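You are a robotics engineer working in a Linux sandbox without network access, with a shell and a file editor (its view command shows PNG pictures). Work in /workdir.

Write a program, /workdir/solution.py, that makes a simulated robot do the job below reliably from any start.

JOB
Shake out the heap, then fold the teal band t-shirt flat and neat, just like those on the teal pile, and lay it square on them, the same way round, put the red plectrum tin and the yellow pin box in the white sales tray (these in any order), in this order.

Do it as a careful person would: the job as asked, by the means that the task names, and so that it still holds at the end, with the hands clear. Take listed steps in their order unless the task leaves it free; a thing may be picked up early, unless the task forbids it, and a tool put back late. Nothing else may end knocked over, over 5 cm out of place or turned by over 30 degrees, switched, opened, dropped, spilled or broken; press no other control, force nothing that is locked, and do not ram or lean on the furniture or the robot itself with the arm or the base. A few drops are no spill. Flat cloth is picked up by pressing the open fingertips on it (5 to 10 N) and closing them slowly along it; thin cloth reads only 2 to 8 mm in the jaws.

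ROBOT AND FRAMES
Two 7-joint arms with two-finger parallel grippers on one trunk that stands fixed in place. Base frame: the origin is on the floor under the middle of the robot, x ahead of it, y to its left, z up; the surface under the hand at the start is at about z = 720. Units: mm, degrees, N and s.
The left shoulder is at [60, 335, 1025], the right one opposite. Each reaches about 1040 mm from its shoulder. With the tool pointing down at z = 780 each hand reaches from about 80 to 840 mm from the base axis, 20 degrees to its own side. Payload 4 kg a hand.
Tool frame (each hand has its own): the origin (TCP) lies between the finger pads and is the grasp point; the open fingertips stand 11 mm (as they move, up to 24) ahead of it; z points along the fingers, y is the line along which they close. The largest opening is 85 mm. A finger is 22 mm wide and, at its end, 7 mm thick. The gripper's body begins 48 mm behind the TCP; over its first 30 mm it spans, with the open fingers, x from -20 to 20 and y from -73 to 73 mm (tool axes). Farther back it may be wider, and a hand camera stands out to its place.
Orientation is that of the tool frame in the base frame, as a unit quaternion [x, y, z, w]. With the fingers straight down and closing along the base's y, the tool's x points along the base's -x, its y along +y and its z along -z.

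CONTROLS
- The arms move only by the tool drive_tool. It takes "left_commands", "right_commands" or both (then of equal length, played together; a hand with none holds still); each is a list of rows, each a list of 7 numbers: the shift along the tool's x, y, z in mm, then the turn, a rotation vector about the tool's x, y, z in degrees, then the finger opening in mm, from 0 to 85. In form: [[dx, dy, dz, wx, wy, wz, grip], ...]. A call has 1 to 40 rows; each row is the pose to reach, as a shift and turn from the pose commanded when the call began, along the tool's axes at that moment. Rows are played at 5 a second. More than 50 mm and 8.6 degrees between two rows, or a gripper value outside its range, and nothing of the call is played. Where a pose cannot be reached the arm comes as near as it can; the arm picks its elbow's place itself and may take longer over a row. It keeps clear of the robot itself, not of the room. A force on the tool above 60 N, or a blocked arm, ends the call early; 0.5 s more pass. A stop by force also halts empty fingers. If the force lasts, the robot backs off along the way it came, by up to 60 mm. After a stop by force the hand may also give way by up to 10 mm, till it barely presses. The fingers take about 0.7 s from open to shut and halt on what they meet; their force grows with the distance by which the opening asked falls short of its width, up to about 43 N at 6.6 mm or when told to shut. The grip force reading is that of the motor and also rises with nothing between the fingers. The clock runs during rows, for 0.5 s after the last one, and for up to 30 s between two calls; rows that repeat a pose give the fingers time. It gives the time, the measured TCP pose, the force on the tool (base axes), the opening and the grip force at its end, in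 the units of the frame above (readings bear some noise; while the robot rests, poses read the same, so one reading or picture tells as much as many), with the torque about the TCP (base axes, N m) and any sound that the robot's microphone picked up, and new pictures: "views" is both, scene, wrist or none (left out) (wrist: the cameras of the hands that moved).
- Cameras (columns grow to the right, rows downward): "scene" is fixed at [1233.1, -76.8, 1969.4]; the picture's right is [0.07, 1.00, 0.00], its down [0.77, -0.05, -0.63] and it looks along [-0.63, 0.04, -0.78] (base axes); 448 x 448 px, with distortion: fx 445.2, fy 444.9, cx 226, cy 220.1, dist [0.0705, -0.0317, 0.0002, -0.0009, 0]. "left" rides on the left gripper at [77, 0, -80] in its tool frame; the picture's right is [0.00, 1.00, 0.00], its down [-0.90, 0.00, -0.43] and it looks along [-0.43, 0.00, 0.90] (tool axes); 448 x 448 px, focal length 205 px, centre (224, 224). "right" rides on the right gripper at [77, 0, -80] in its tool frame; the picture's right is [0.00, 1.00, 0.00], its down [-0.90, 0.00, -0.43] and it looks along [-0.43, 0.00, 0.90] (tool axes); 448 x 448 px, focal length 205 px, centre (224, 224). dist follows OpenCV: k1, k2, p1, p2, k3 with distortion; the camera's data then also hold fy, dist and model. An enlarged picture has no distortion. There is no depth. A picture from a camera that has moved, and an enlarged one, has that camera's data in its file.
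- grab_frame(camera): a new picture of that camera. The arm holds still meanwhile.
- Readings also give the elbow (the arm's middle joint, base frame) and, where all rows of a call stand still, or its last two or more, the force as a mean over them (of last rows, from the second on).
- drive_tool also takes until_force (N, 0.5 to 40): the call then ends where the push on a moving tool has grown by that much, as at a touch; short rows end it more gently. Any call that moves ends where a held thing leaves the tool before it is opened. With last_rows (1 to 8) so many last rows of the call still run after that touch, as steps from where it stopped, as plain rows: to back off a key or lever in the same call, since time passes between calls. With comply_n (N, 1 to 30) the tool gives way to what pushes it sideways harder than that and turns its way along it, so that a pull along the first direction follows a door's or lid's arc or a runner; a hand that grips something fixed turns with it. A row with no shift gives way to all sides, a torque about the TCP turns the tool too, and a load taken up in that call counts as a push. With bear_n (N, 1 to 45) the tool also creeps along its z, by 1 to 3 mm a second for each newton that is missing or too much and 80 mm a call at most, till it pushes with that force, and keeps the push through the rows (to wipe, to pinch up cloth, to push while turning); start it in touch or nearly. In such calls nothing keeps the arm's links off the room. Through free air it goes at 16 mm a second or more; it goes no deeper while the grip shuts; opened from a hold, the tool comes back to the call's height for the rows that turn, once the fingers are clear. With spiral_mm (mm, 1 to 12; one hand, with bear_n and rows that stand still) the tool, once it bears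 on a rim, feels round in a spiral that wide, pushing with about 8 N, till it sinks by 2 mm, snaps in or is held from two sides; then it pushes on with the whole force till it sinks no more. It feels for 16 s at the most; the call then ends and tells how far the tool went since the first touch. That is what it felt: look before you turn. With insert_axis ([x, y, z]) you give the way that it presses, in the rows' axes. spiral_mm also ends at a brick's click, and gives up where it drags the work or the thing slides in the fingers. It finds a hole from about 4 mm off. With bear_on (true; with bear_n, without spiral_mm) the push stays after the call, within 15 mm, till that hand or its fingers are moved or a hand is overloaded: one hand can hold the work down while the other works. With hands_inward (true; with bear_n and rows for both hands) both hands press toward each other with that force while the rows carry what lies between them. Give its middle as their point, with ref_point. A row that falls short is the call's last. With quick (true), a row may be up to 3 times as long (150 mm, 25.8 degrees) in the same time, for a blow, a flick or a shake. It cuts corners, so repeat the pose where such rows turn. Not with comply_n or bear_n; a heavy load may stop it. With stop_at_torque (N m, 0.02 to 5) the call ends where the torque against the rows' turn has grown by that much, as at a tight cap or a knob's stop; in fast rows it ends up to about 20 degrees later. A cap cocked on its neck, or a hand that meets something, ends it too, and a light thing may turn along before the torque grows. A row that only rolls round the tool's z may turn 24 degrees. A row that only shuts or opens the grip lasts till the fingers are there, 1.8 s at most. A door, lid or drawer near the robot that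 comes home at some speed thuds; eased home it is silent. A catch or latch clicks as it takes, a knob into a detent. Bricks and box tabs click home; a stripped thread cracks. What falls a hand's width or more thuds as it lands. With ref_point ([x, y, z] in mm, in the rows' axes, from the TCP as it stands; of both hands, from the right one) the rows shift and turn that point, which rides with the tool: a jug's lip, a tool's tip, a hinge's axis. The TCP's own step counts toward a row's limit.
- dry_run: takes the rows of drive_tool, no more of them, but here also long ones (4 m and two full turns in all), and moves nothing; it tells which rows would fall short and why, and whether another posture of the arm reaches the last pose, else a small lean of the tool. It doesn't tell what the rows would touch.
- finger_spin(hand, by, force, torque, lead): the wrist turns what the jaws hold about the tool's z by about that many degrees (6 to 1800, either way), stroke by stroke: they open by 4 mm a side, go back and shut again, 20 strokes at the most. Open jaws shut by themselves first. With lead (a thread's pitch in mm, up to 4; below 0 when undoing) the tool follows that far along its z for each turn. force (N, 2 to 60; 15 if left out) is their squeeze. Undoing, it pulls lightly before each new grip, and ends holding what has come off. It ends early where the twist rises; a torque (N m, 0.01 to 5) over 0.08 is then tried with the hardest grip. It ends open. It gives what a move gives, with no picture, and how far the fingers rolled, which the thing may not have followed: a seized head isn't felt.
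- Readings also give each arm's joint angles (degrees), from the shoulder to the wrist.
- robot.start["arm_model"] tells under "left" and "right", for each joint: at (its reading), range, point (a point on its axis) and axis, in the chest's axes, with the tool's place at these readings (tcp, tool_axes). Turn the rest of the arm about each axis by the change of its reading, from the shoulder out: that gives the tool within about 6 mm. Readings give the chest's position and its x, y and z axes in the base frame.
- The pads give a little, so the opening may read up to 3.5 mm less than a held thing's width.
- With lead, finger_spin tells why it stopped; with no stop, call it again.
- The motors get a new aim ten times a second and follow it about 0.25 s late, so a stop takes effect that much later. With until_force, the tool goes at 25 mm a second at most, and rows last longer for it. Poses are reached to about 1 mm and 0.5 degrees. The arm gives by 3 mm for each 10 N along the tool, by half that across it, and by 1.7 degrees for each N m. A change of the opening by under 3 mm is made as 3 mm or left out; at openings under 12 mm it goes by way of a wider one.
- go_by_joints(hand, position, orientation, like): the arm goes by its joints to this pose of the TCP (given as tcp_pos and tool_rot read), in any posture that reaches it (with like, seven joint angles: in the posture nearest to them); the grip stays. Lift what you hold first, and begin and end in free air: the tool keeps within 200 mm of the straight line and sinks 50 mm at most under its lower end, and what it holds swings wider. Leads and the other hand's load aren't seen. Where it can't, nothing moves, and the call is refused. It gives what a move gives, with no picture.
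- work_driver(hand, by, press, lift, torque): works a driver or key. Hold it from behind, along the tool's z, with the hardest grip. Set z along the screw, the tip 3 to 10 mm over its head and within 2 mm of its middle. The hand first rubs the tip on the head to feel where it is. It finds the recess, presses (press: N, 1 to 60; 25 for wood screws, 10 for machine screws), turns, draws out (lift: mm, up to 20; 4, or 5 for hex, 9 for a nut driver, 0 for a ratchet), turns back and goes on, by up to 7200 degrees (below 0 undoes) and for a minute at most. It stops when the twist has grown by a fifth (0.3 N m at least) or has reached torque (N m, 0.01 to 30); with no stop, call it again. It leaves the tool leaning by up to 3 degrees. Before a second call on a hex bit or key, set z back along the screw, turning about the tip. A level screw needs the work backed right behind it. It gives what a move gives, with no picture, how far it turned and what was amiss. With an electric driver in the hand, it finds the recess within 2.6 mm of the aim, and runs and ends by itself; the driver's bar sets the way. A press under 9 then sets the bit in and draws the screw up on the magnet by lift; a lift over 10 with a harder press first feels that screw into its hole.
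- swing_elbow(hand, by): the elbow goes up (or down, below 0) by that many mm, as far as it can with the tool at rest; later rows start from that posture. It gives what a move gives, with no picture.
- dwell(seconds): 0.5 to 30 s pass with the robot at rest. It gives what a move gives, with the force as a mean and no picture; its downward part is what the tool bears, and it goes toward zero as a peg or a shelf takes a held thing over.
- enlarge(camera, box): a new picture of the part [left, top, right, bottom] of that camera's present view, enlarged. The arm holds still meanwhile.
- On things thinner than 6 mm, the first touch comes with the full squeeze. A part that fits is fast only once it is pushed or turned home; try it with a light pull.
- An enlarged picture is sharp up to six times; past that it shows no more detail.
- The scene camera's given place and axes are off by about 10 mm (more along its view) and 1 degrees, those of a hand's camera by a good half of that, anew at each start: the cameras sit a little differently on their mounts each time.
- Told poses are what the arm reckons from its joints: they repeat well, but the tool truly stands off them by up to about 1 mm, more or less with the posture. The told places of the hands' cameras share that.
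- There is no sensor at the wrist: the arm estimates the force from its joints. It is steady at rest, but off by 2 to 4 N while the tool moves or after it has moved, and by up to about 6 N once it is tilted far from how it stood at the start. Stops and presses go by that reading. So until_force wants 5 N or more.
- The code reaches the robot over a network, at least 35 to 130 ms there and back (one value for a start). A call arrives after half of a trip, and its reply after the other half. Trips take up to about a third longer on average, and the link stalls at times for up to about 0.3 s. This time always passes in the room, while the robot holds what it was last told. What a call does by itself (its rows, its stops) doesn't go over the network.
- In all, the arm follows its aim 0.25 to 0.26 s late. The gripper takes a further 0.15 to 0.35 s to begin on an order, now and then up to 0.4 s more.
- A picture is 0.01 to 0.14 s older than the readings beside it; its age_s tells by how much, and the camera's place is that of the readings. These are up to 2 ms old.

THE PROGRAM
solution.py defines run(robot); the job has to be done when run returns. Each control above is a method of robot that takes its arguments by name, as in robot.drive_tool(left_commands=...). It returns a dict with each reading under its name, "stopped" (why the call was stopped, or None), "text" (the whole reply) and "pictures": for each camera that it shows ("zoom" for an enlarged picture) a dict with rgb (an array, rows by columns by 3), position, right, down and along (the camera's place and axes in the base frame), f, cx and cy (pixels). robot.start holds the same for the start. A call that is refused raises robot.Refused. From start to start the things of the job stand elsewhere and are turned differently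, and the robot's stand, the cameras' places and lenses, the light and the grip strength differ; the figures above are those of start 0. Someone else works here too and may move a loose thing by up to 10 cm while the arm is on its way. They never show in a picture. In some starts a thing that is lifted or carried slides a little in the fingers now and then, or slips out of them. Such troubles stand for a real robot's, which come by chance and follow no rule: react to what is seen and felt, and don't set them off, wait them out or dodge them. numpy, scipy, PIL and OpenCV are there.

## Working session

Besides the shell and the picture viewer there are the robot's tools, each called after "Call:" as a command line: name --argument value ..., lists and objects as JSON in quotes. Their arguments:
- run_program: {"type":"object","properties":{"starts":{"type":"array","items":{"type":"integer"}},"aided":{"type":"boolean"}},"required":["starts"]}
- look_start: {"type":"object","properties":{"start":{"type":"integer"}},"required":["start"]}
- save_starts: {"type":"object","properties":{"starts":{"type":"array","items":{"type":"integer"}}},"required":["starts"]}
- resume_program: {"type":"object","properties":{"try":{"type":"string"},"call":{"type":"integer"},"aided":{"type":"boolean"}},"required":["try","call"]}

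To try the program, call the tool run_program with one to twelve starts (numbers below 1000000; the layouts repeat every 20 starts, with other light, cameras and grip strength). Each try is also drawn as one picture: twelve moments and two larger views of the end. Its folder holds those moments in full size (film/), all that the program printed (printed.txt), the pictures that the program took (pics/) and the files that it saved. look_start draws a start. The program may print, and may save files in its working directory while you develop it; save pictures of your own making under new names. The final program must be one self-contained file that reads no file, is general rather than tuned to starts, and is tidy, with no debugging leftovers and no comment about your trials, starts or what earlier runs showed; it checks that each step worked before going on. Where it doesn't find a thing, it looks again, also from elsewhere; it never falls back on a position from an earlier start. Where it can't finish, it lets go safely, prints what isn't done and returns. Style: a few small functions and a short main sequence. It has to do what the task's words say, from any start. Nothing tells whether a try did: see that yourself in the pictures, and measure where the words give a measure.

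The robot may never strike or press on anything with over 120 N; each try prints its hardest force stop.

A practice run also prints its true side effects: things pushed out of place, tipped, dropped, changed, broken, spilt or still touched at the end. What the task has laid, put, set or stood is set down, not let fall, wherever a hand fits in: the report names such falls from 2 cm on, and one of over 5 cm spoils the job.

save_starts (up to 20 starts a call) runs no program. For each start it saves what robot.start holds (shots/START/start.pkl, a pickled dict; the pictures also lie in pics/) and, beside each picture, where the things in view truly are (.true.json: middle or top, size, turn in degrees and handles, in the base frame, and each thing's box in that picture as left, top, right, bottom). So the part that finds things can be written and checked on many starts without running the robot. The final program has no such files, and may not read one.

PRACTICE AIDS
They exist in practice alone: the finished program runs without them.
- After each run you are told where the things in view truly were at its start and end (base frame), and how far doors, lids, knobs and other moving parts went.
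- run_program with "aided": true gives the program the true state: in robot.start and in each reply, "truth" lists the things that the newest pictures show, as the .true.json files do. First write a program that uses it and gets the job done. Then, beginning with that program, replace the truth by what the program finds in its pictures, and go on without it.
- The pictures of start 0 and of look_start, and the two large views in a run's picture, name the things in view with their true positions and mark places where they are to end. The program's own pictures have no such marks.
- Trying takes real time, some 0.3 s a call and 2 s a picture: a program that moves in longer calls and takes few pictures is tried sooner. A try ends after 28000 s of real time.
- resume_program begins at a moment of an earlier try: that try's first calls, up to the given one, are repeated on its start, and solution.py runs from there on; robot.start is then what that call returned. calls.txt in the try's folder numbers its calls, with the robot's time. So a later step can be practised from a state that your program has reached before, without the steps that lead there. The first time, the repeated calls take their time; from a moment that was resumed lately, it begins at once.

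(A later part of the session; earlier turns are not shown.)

View /workdir/v/m12.png

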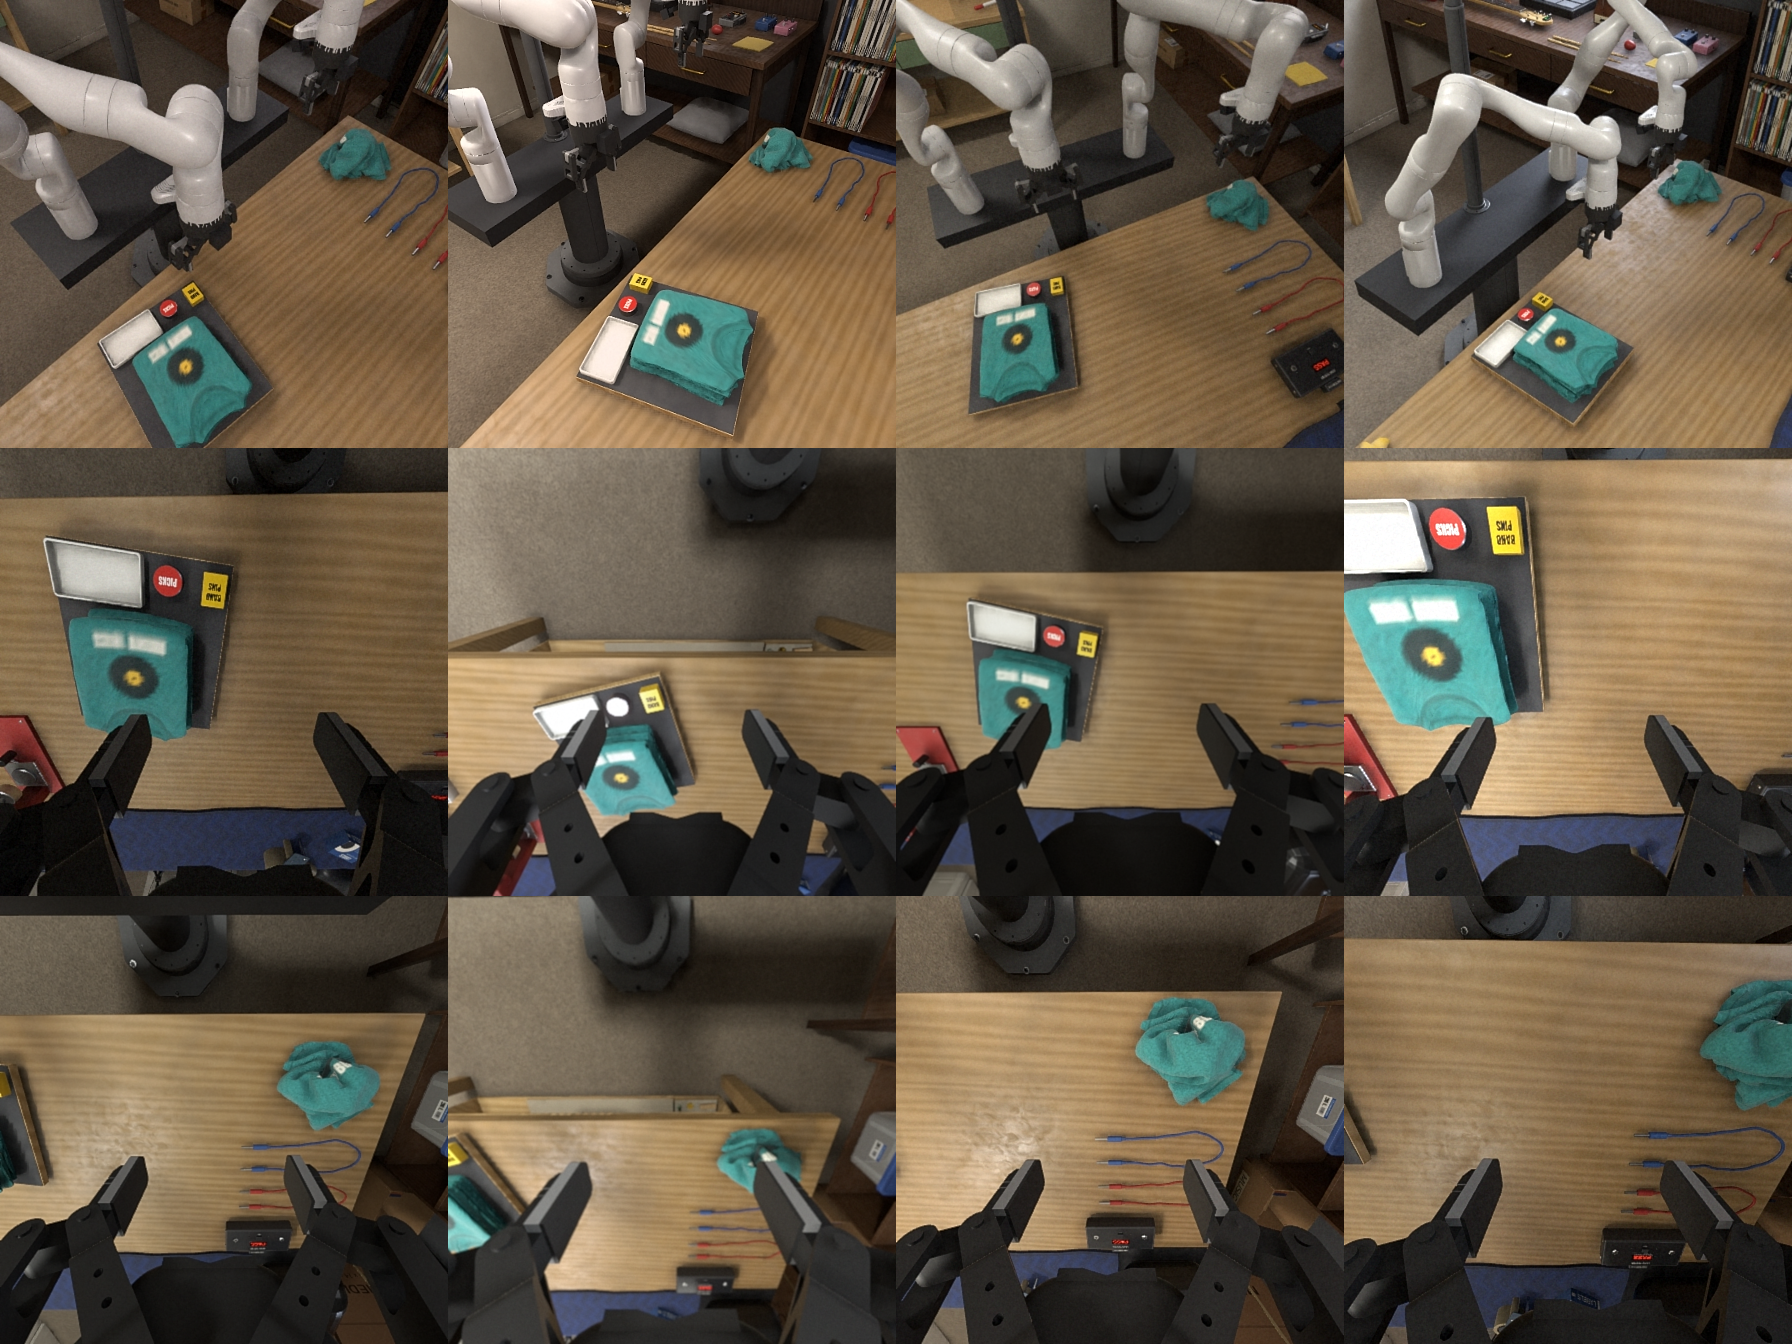

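View /workdir/v/m16.png

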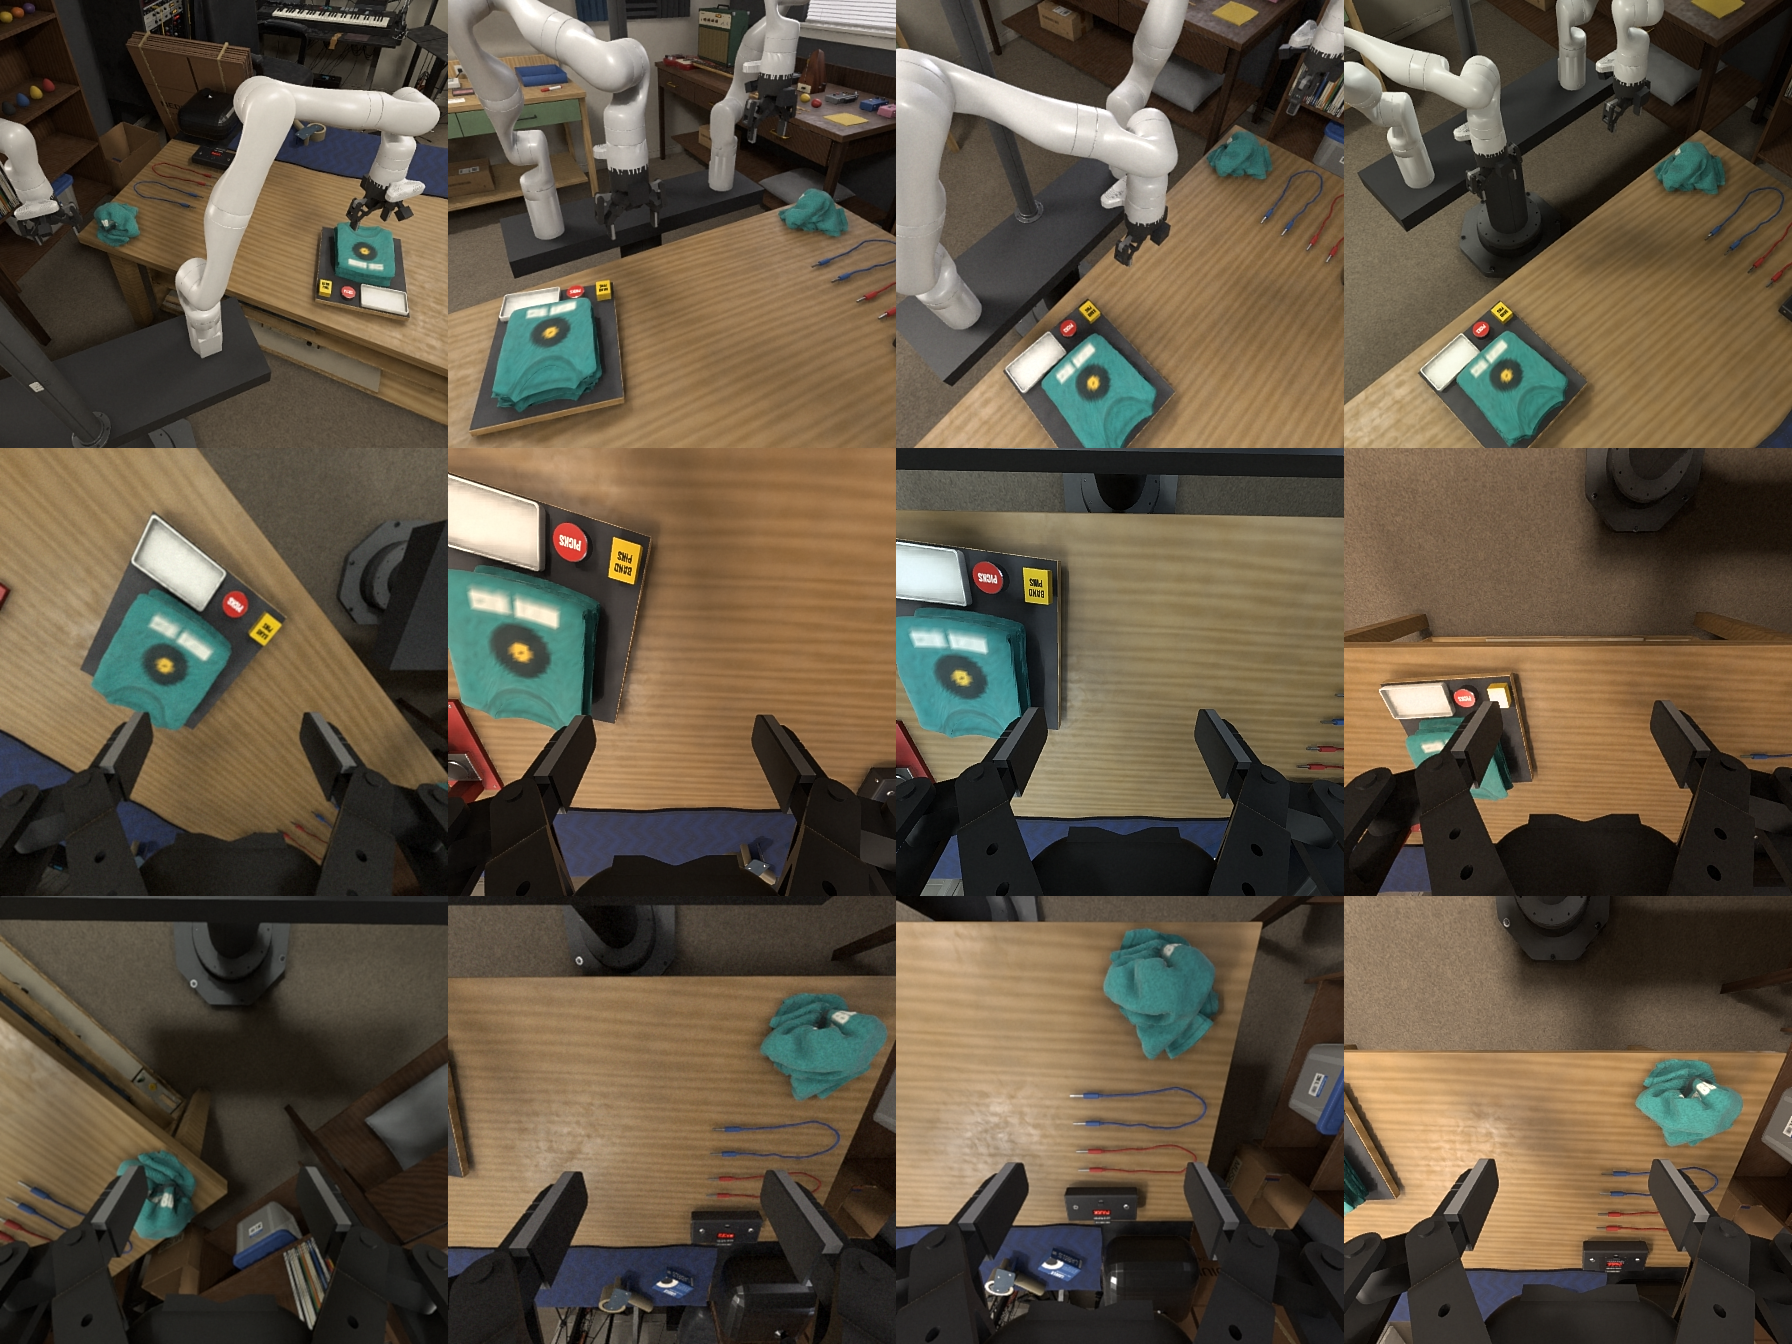

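```bash
mkdir -p /workdir/dev; cd /workdir; cat > dev/lib0.py <<'EOF'
import time, pickle
import numpy as np
import cv2
from scipy.spatial.transform import Rotation as Rot, Slerp

HANDS = ("left", "right")
def unit(v):
    v = np.asarray(v, float); return v / np.linalg.norm(v)
def frame(z, y):
    z = unit(z); y = np.asarray(y, float); y = unit(y - z * (y @ z))
    return Rot.from_matrix(np.column_stack([np.cross(y, z), y, z]))
def down(yaw=0.0):
    a = np.radians(yaw); return frame([0, 0, -1], [-np.sin(a), np.cos(a), 0])

class Arms:
    def __init__(s, robot):
        s.robot = robot; s.last = dict(robot.start)
        s.grip = {h: (85.0 if s.last[h + "_opening"] > 80 else (0.0 if s.last[h+"_opening"]<15 else s.last[h+"_opening"])) for h in HANDS}
    def pos(s, h): return np.array(s.last[h + "_tcp_pos"], float)
    def rot(s, h): return Rot.from_quat(s.last[h + "_tool_rot"])
    def note(s, r):
        s.last.update(r); return r
    def play(s, paths, views="none", **kw):
        """paths: hand -> list of (pos, rot, grip)"""
        n = max(len(p) for p in paths.values())
        for a in range(0, n, 40):
            args = {}
            for h, path in paths.items():
                path = list(path) + [path[-1]] * (n - len(path))
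                p0, r0 = s.pos(h), s.rot(h).inv()
                args[h + "_commands"] = [[*map(float, r0.apply(p - p0)), *map(float, (r0 * r).as_rotvec(degrees=True)), float(g)] for p, r, g in path[a:a + 40]]
                s.grip[h] = path[a:a + 40][-1][2]
            r = s.note(s.robot.drive_tool(views=views if a + 40 >= n else "none", **args, **kw))
            if r["stopped"]:
                print("stopped:", r["stopped"]); break
        return r
    def line(s, goals, step=45.0, turn=8.0, **kw):
        """goals: hand -> list of (pos|None, rot|None, grip|None)"""
        paths = {h: [] for h in goals}
        cur = {h: (s.pos(h), s.rot(h), s.grip[h]) for h in goals}
        for k in range(max(len(g) for g in goals.values())):
            nxt = {}; n = 1
            for h, g in goals.items():
                w = g[min(k, len(g) - 1)]
                nxt[h] = tuple(c if x is None else (np.array(x, float) if i == 0 else x) for i, (c, x) in enumerate(zip(cur[h], w)))
                n = max(n, np.linalg.norm(nxt[h][0] - cur[h][0]) / step, np.degrees((cur[h][1].inv() * nxt[h][1]).magnitude()) / turn)
            n = int(np.ceil(n))
            for h in goals:
                (p0, r0, g0), (p1, r1, g1) = cur[h], nxt[h]
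                rv = (r0.inv() * r1).as_rotvec()
                for i in range(1, n + 1):
                    t = i / n
                    paths[h].append((p0 + (p1 - p0) * t, r0 * Rot.from_rotvec(rv * t), g1))
            cur = nxt
        return s.play(paths, **kw)
    def go(s, h, p=None, r=None, g=None, **kw):
        return s.line({h: [(p, r, g)]}, **kw)
    def squeeze(s, h, g, n=6, hold=2, **kw):
        g0 = s.grip[h]; p, r = s.pos(h), s.rot(h)
        return s.play({h: [(p, r, g0 + (g - g0) * min(1, (i + 1) / n)) for i in range(n + hold)]}, **kw)

def truth(r, name="teal band t-shirt"):
    t = r.get("truth")
    if isinstance(t, dict): t = t.get("things", t)
    for x in t or []:
        if x["name"] == name: return x
def brief(A, tag=""):
    l = A.last
    print(tag, round(time.time() - T0, 1), "t", l["time_s"], *[f"| {h} {l[h+'_tcp_pos']} F {l[h+'_ft_force']} o {l[h+'_opening']}" for h in HANDS], flush=True)
T0 = time.time()
EOF
cat > dev/e1.py <<'EOF'
def run(robot):
    A = Arms(robot)
    print(robot.start["truth"])
    t = truth(robot.start); c = np.array(t["centre"])
    r = A.go("left", [c[0], c[1], 900], down(0), 85, views="both"); brief(A); print(r["text"])
    r = A.go("left", [c[0], c[1], 765], step=20); brief(A)
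    r = A.squeeze("left", 0); brief(A)
    A.line({"right": [([450, -450, 1050], frame([0, 1, -0.1], [1, 0, 0]), 85)]}); brief(A)
    r = A.line({"left": [([c[0], c[1], 1100], None, None), ([500, 50, 1300], frame([1, -0.5, -0.6], [0.5, 1, 0]), None)]}, views="both"); brief(A); print(r["text"]); print(truth(r))
    r = robot.grab_frame(camera="right"); brief(A); print(r["text"])
    r = robot.enlarge(camera="right", box=[100, 100, 348, 348]); brief(A); print(r["text"], {k: v for k, v in r["pictures"]["zoom"].items() if k != "rgb"}, r["pictures"]["zoom"]["rgb"].shape)
    r = robot.dwell(seconds=5); brief(A); print(r["text"])
    r = robot.dry_run(left_commands=[[0,0,100,0,0,0,0],[0,0,900,0,0,0,0]]); print(r)
EOF
cat dev/lib0.py dev/e1.py > solution.py
```

```text
(no output)
```

Call:
run_program --starts '[0]' --aided true

```text
start 0: the program ran to its end; ended at 22 s after 9 calls; force stops 0; side effects: kt tee is still touched; picture: runs/002_start0/film.png
truly, at the start (base frame, mm): teal band t-shirt middle [496.0, 383.0, 751.0], its own corners (two of the hem, then the upper outer ends) [[521.0, 320.0, 722.0], [497.0, 374.0, 721.0], [577.0, 446.0, 721.0], [444.0, 307.0, 721.0]], the middle of its top edge [472.0, 482.0, 722.0], 20% lying open; red plectrum tin middle [440.0, -403.0, 758.0], turned -90.0 degrees; tray top [446.0, -507.0, 752.0], turned -90.0 degrees; yellow pin box middle [443.0, -335.0, 759.0], turned -90.0 degrees; folded teal t-shirt middle [610.0, -447.0, 800.0], turned -90.0 degrees; folded teal t-shirt middle [617.0, -441.0, 779.0], turned -89.0 degrees; folded teal t-shirt middle [610.0, -450.0, 758.0], turned -92.0 degrees; black merch board middle [564.0, -446.0, 734.0], turned -90.0 degrees; white sales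 tray middle [446.0, -507.0, 756.0], turned -90.0 degrees; blue lead plug middle [670.0, 247.0, 727.0], turned -178.0 degrees; blue lead plug middle [740.0, 247.0, 727.0], turned -1.0 degrees; blue jack lead middle [706.0, 400.0, 724.0]; red lead plug middle [820.0, 247.0, 727.0], turned -1.0 degrees
truly, at the end (base frame, mm): teal band t-shirt middle [536.0, 25.0, 1254.0], its own corners (two of the hem, then the upper outer ends) [[562.0, -36.0, 1230.0], [551.0, 6.0, 1264.0], [626.0, 17.0, 1226.0], [500.0, -41.0, 1106.0]], the middle of its top edge [598.0, 46.0, 1161.0], 12% lying open; red plectrum tin middle [440.0, -403.0, 758.0], turned -90.0 degrees; tray top [446.0, -507.0, 752.0], turned -90.0 degrees; yellow pin box middle [443.0, -335.0, 759.0], turned -90.0 degrees; folded teal t-shirt middle [610.0, -447.0, 800.0], turned -90.0 degrees; white sales tray middle [446.0, -507.0, 756.0], turned -90.0 degrees; folded teal t-shirt middle [617.0, -441.0, 779.0], turned -89.0 degrees; folded teal t-shirt middle [610.0, -450.0, 758.0], turned -92.0 degrees; black merch board middle [564.0, -446.0, 734.0], turned -90.0 degrees
left_moment: [0.05, -0.16, -0.08]
left_opening: 10.0
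left_grasp_force: 37.2
left_joint angles: [-89.2, 10.8, -134.9, 96.6, 38.3, 34.7, 144.3]
left_elbow: [45.2, 405.0, 1438.9]
right_tcp_pos: [450.6, -450.0, 1050.4]
right_tool_rot: [0.525, 0.524, 0.473, -0.475]
right_ft_force: [-0.7, 1.1, 2.0]
right_mean force: [-0.68, 1.12, 2.06]
right_moment: [-0.72, 0.11, -0.27]
right_opening: 85.2
right_grasp_force: 0.1
right_joint angles: [-75.4, 71.0, -65.7, 74.8, -17.6, 96.5, 107.7]
right_elbow: [150.9, -716.0, 1167.1]
chest position: [0.1, -0.0, 1024.8]
chest axes: [[1.0, 0.0, 0.0], [0.0, 1.0, 0.0], [0.0, 0.0, 1.0]]
{'stopped': None, 'text': 'left hand would fall short: row 2 (row 2: joint 3, 7 at its end (1 is at the shoulder); short by 380.0 mm and 1.0 degrees; no clear posture reaches the last pose from here)', 'left hand would fall short': 'row 2 (row 2: joint 3, 7 at its end (1 is at the shoulder); short by 380.0 mm and 1.0 degrees; no clear posture reaches the last pose from here)', 'truth': [{'name': 'teal band t-shirt', 'centre': [536.0, 25.0, 1254.0], 'corners': [[626.0, 17.0, 1226.0], [629.0, 62.0, 1206.0], [473.0, 79.0, 1258.0], [496.0, -57.0, 1108.0]], 'top_z': 1340.0, 'own_corners': [[562.0, -36.0, 1230.0], [551.0, 6.0, 1264.0], [626.0, 17.0, 1226.0], [500.0, -41.0, 1106.0]], 'lies_open': 0.12, 'neck': [598.0, 46.0, 1161.0]}, {'name': 'red plectrum tin', 'centre': [440.0, -403.0, 758.0], 'size': [42.0, 42.0, 20.0], 'yaw': -90.0, 'tilt': 0, 'foot_top_z': [748.0, 768.0]}, {'name': 'tray', 'top': [446.0, -507.0, 752.0], 'size': [124.0, 69.0], 'yaw': -90.0}, {'name': 'yellow pin box', 'centre': [443.0, -335.0, 759.0], 'size': [34.0, 46.0, 22.0], 'yaw': -90.0, 'tilt': 0, 'foot_top_z': [748.0, 770.0]}, {'name': 'folded teal t-shirt', 'centre': [610.0, -447.0, 800.0], 'size': [189.0, 229.0, 21.0], 'yaw': -90.0, 'tilt': 0, 'foot_top_z':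 [790.0, 810.0]}, {'name': 'white sales tray', 'centre': [446.0, -507.0, 756.0], 'size': [130.0, 75.0, 16.0], 'yaw': -90.0, 'tilt': 0, 'foot_top_z': [748.0, 764.0]}, {'name': 'folded teal t-shirt', 'centre': [617.0, -441.0, 779.0], 'size': [189.0, 229.0, 21.0], 'yaw': -89.0, 'tilt': 0, 'foot_top_z': [766.0, 791.0]}, {'name': 'folded teal t-shirt', 'centre': [610.0, -450.0, 758.0], 'size': [189.0, 229.0, 21.0], 'yaw': -92.0, 'tilt': 0, 'foot_top_z': [746.0, 770.0]}, {'name': 'black merch board', 'centre': [564.0, -446.0, 734.0], 'size': [270.0, 320.0, 28.0], 'yaw': -90.0, 'tilt': 0, 'foot_top_z': [720.0, 748.0]}], 'pictures': {}}
```

```bash
cd /workdir; ls -R runs/002_start0 | head -50; cut -c1-220 runs/002_start0/printed.txt | grep -v '^\(left\|right\|chest\)_\?' ; cat runs/002_start0/calls.txt | cut -c1-200
```

```text
runs/002_start0:
calls.txt
film
film.png
pics
printed.txt
solution.py

runs/002_start0/film:
00_0s.png
01_0s.png
02_2s.png
03_2s.png
04_8s.png
05_8s.png
06_16s.png
07_16s.png
08_22s.png
09_22s.png
10_22s.png
11_22s.png

runs/002_start0/pics:
000_left.json
000_left.png
000_right.json
000_right.png
000_scene.json
000_scene.png
001_left.json
001_left.png
001_scene.json
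001_scene.png
006_left.json
006_left.png
006_scene.json
006_scene.png
007_right.json
007_right.png
008_zoom.json
008_zoom.png
[{'name': 'teal band t-shirt', 'centre': [496.0, 383.0, 751.0], 'corners': [[605.0, 420.0, 723.0], [484.0, 494.0, 722.0], [421.0, 317.0, 727.0], [520.0, 280.0, 731.0]], 'top_z': 826.0, 'own_corners': [[521.0, 320.0, 722.
 4.1 t 1.8 | left [496.0, 383.0, 899.8] F [-1.3, 0.2, -0.2] o 85.2 | right [495.4, -321.4, 1004.8] F [0.1, -0.6, -0.5] o 85.2
time_s: 1.8
 20.0 t 3.7 | left [497.1, 383.2, 764.8] F [-1.0, 1.5, 1.6] o 85.2 | right [495.4, -321.3, 1004.9] F [0.4, -1.2, -0.3] o 85.2
 102.5 t 8.2 | left [497.2, 382.8, 766.5] F [-1.1, -0.3, 4.3] o 10.8 | right [495.3, -321.4, 1004.9] F [0.4, -1.2, -0.2] o 85.2
 173.9 t 11.7 | left [497.1, 382.8, 766.5] F [-2.3, 0.7, 4.4] o 10.8 | right [450.7, -450.3, 1050.4] F [-0.2, 1.7, 0.1] o 85.2
 228.6 t 16.3 | left [500.3, 51.0, 1298.6] F [0.4, 0.6, -2.4] o 10.0 | right [450.5, -450.1, 1050.4] F [-0.7, 1.1, 2.1] o 85.2
time_s: 16.3
{'name': 'teal band t-shirt', 'centre': [534.0, 27.0, 1254.0], 'corners': [[564.0, -49.0, 1262.0], [623.0, 73.0, 1207.0], [472.0, 79.0, 1258.0], [474.0, -46.0, 1110.0]], 'top_z': 1341.0, 'own_corners': [[562.0, -34.0, 12
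 230.8 t 16.3 | left [500.3, 51.0, 1298.6] F [0.4, 0.6, -2.4] o 10.0 | right [450.5, -450.1, 1050.4] F [-0.7, 1.1, 2.1] o 85.2
taken
 233.1 t 16.3 | left [500.3, 51.0, 1298.6] F [0.4, 0.6, -2.4] o 10.0 | right [450.5, -450.1, 1050.4] F [-0.7, 1.1, 2.1] o 85.2
1.81 times; it has an f, cx and cy of its own {'position': array([ 450.3, -521. , 1134.5]), 'right': array([ 1.e+00, -1.e-04, -8.e-04]), 'down': array([-7.000e-04, -5.198e-01, -8.543e-01]), 'along': array([-2.000e-04,  8
 286.2 t 16.3 | left [500.3, 51.0, 1298.6] F [0.4, 0.6, -2.4] o 10.0 | right [450.5, -450.1, 1050.4] F [-0.7, 1.1, 2.1] o 85.2
time_s: 22.0
{'stopped': None, 'text': 'left hand would fall short: row 2 (row 2: joint 3, 7 at its end (1 is at the shoulder); short by 380.0 mm and 1.0 degrees; no clear posture reaches the last pose from here)', 'left hand would f
1 1.8 s drive_tool
2 3.7 s drive_tool
3 8.2 s drive_tool
4 11.7 s drive_tool
5 16.3 s drive_tool
6 16.4 s grab_frame
7 16.4 s enlarge
8 22.0 s dwell
9 22.0 s dry_run
```

View /workdir/runs/002_start0/film.png

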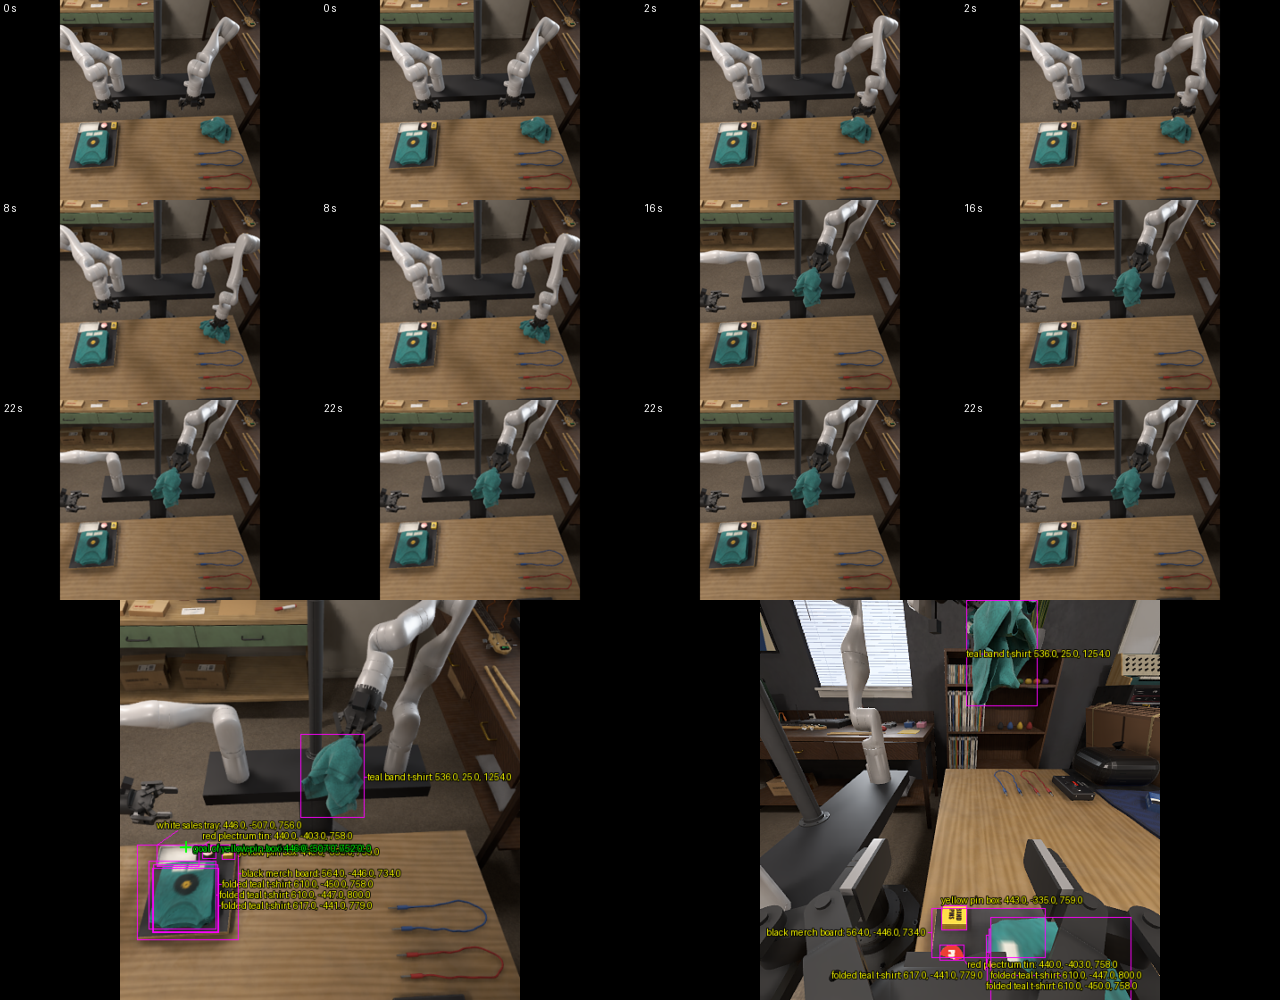

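```bash
cd /workdir; which gcc g++ cc clang tcc rustc go node as ld make; python3 --version; python3 - <<'EOF'
import pkgutil
print(sorted(m.name for m in pkgutil.iter_modules() if 'site-packages' in str(m.module_finder) or 'dist-packages' in str(m.module_finder)))
EOF
lscpu | head -20; python3 -c "
from PIL import Image
import numpy as np
d='runs/002_start0/pics/'
ims=[Image.open(d+n).convert('RGB').resize((672,672),Image.LANCZOS) for n in ['001_left.png','006_left.png','007_right.png']]
Image.fromarray(np.hstack(ims)).save('v/a.png')
print(Image.open(d+'008_zoom.png').size)"; cat runs/002_start0/pics/008_zoom.json
```

```text
Python 3.13.15
['OpenGL', 'PIL', 'absl', 'etils', 'fsspec', 'glfw', 'importlib_resources', 'mujoco', 'numpy', 'scipy', 'typing_extensions', 'zipp']
(448, 448)
{"position": [450.3, -521.0, 1134.5], "right": [1.0, -0.0001, -0.0008], "down": [-0.0007, -0.5198, -0.8543], "along": [-0.0002, 0.8543, -0.5198], "f": 370.4, "cx": 224.0, "cy": 224.0, "age_s": 0.031}which: no gcc in (/usr/local/sbin:/usr/local/bin:/usr/sbin:/usr/bin:/sbin:/bin)
which: no g++ in (/usr/local/sbin:/usr/local/bin:/usr/sbin:/usr/bin:/sbin:/bin)
which: no cc in (/usr/local/sbin:/usr/local/bin:/usr/sbin:/usr/bin:/sbin:/bin)
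which: no clang in (/usr/local/sbin:/usr/local/bin:/usr/sbin:/usr/bin:/sbin:/bin)
which: no tcc in (/usr/local/sbin:/usr/local/bin:/usr/sbin:/usr/bin:/sbin:/bin)
which: no rustc in (/usr/local/sbin:/usr/local/bin:/usr/sbin:/usr/bin:/sbin:/bin)
which: no go in (/usr/local/sbin:/usr/local/bin:/usr/sbin:/usr/bin:/sbin:/bin)
which: no node in (/usr/local/sbin:/usr/local/bin:/usr/sbin:/usr/bin:/sbin:/bin)
which: no as in (/usr/local/sbin:/usr/local/bin:/usr/sbin:/usr/bin:/sbin:/bin)
which: no ld in (/usr/local/sbin:/usr/local/bin:/usr/sbin:/usr/bin:/sbin:/bin)
which: no make in (/usr/local/sbin:/usr/local/bin:/usr/sbin:/usr/bin:/sbin:/bin)
bash: lscpu: command not found
```

View /workdir/v/a.png

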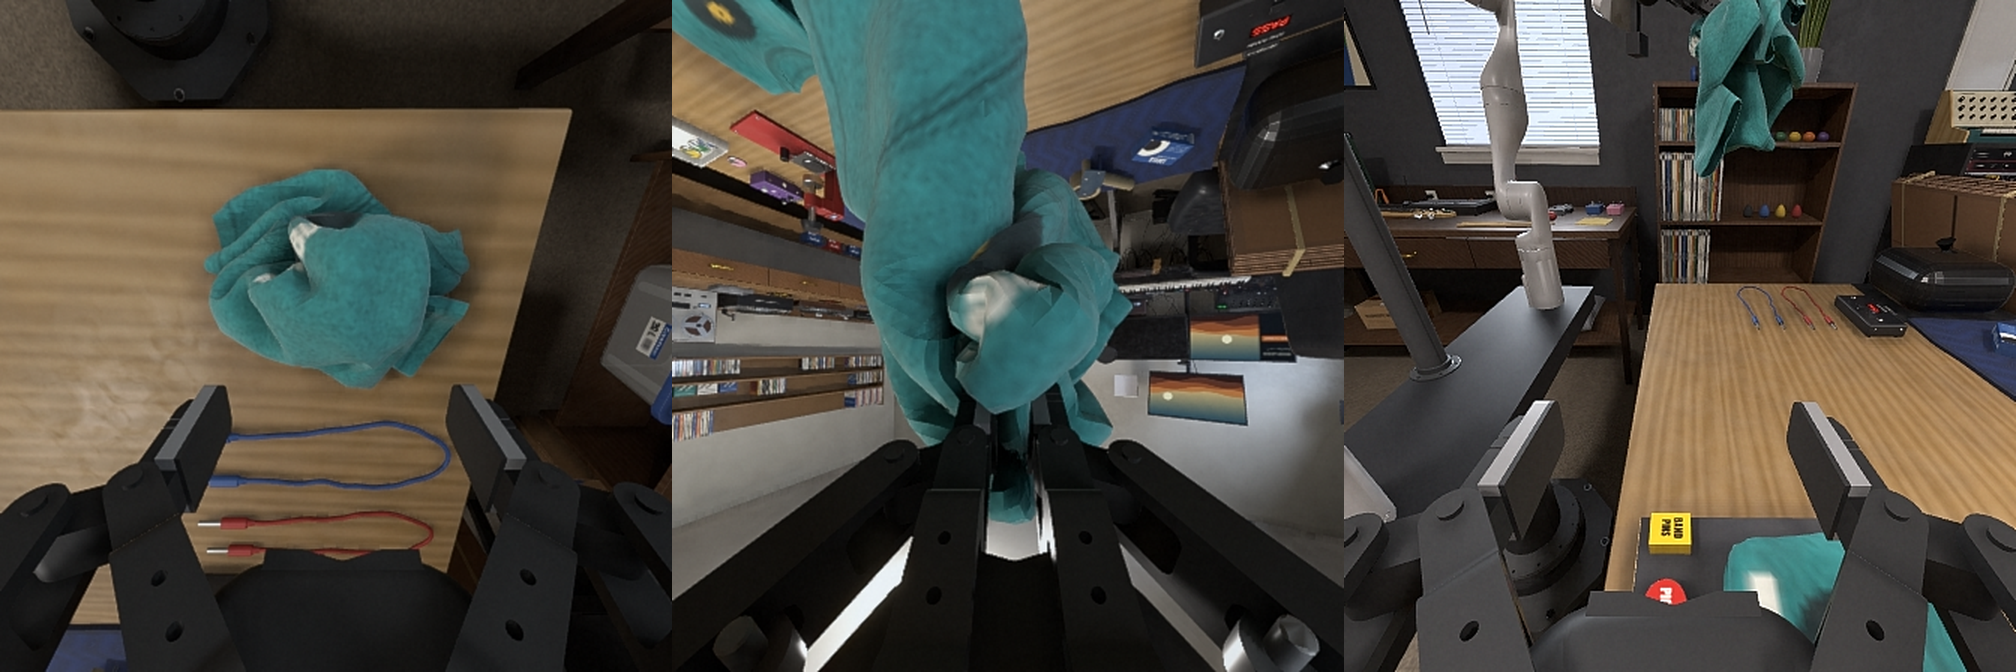

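```bash
cd /workdir; cat > dev/e2.py <<'EOF'
def st(A, tag):
    brief(A, tag); t = truth(A.last)
    if t: print("    ", t["own_corners"], t["neck"], t["lies_open"], t["top_z"])
def pinch(A, h, xy, yaw, open_=50):
    A.line({h: [([xy[0], xy[1], 860], down(yaw), open_)]}, step=100, turn=20, quick=True)
    A.go(h, [xy[0], xy[1], 745])
    p, r = A.pos(h), A.rot(h)
    rows = [(p, r, open_)] * 5 + [(p, r, open_ * (1 - (i + 1) / 5)) for i in range(5)] + [(p, r, 0)]
    A.play({h: rows}, bear_n=7); st(A, "pinched")
def run(robot):
    A = Arms(robot)
    key = {518: 0, 520: 1, 537: 2, 507: 3}[int(robot.start["left_tcp_pos"][0])]
    t = truth(robot.start); c = np.array(t["centre"]); oc = np.array(t["own_corners"])
    side = frame([0.3, 1, -0.1], [1, 0, 0])
    A.line({"right": [([450, -350, 950], side, 85)]}, step=100, turn=20, quick=True)
    if key == 0:
        A.go("left", [c[0], c[1] + 20, 870], down(0), 50)
        A.go("left", [c[0], c[1] + 20, 805], None, 50)
        A.squeeze("left", 0, n=1, hold=0); st(A, "top")
    elif key in (1, 2):
        d = unit((c - oc[2])[:2]); q = oc[2][:2] + 12 * d
        pinch(A, "left", q, 40 if key == 1 else -40, 40)
    else:
        d = unit((c - oc[3])[:2]); q = oc[3][:2] + 12 * d
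        pinch(A, "left", q, 0, 40)
    p = A.pos("left")
    hi = frame([1, -0.6, -0.5], [0.5, 1, 0])
    A.line({"left": [([p[0], p[1], 1050], None, None), ([560, 50, 1400], hi, None)]}, step=100, turn=15, quick=True); st(A, "up")
    p = A.pos("left")
    rows = []
    for i in range(3): rows += [(p - [0, 0, 120], hi, 0), (p, hi, 0)]
    A.play({"left": rows + [(p, hi, 0)] * 3}, quick=True, views="both"); st(A, "shaken")
    robot.grab_frame(camera="right")
    t = truth(A.last); oc = np.array(t["own_corners"]); low = oc[np.argmin(oc[:, 2])] + [0, 0, 15]
    z = side.apply([0, 0, 1])
    A.line({"right": [(low - 120 * z, side, 85), (low + 10 * z, side, 85)]}, views="wrist")
    A.squeeze("right", 0, n=1, hold=0); st(A, "right shut")
    L = np.linalg.norm(A.pos("left") - A.pos("right")); print("len", L)
    w = (L - 30) / 2
    A.line({"left": [([560, w, 1150], frame([0.5, -0.5, -1], [0.5, 1, 0]), 0)], "right": [([560, -w, 1150], frame([0.5, 0.5, -1], [1, -0.3, 0]), 0)]}, step=70, turn=12, quick=True, views="both"); st(A, "spread")
    robot.enlarge(camera="scene", box=[100, 100, 348, 348])
    A.line({"left": [([700, w, 1100], None, 0), ([700, w, 950], None, 0), ([430, w, 770], None, 0)], "right": [([700, -w, 1100], None, 0), ([700, -w, 950], None, 0), ([430, -w, 830], None, 0)]}, step=70, turn=12, quick=True, views="both"); st(A, "laid")
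EOF
cat dev/lib0.py dev/e2.py > solution.py
```

```text
(no output)
```

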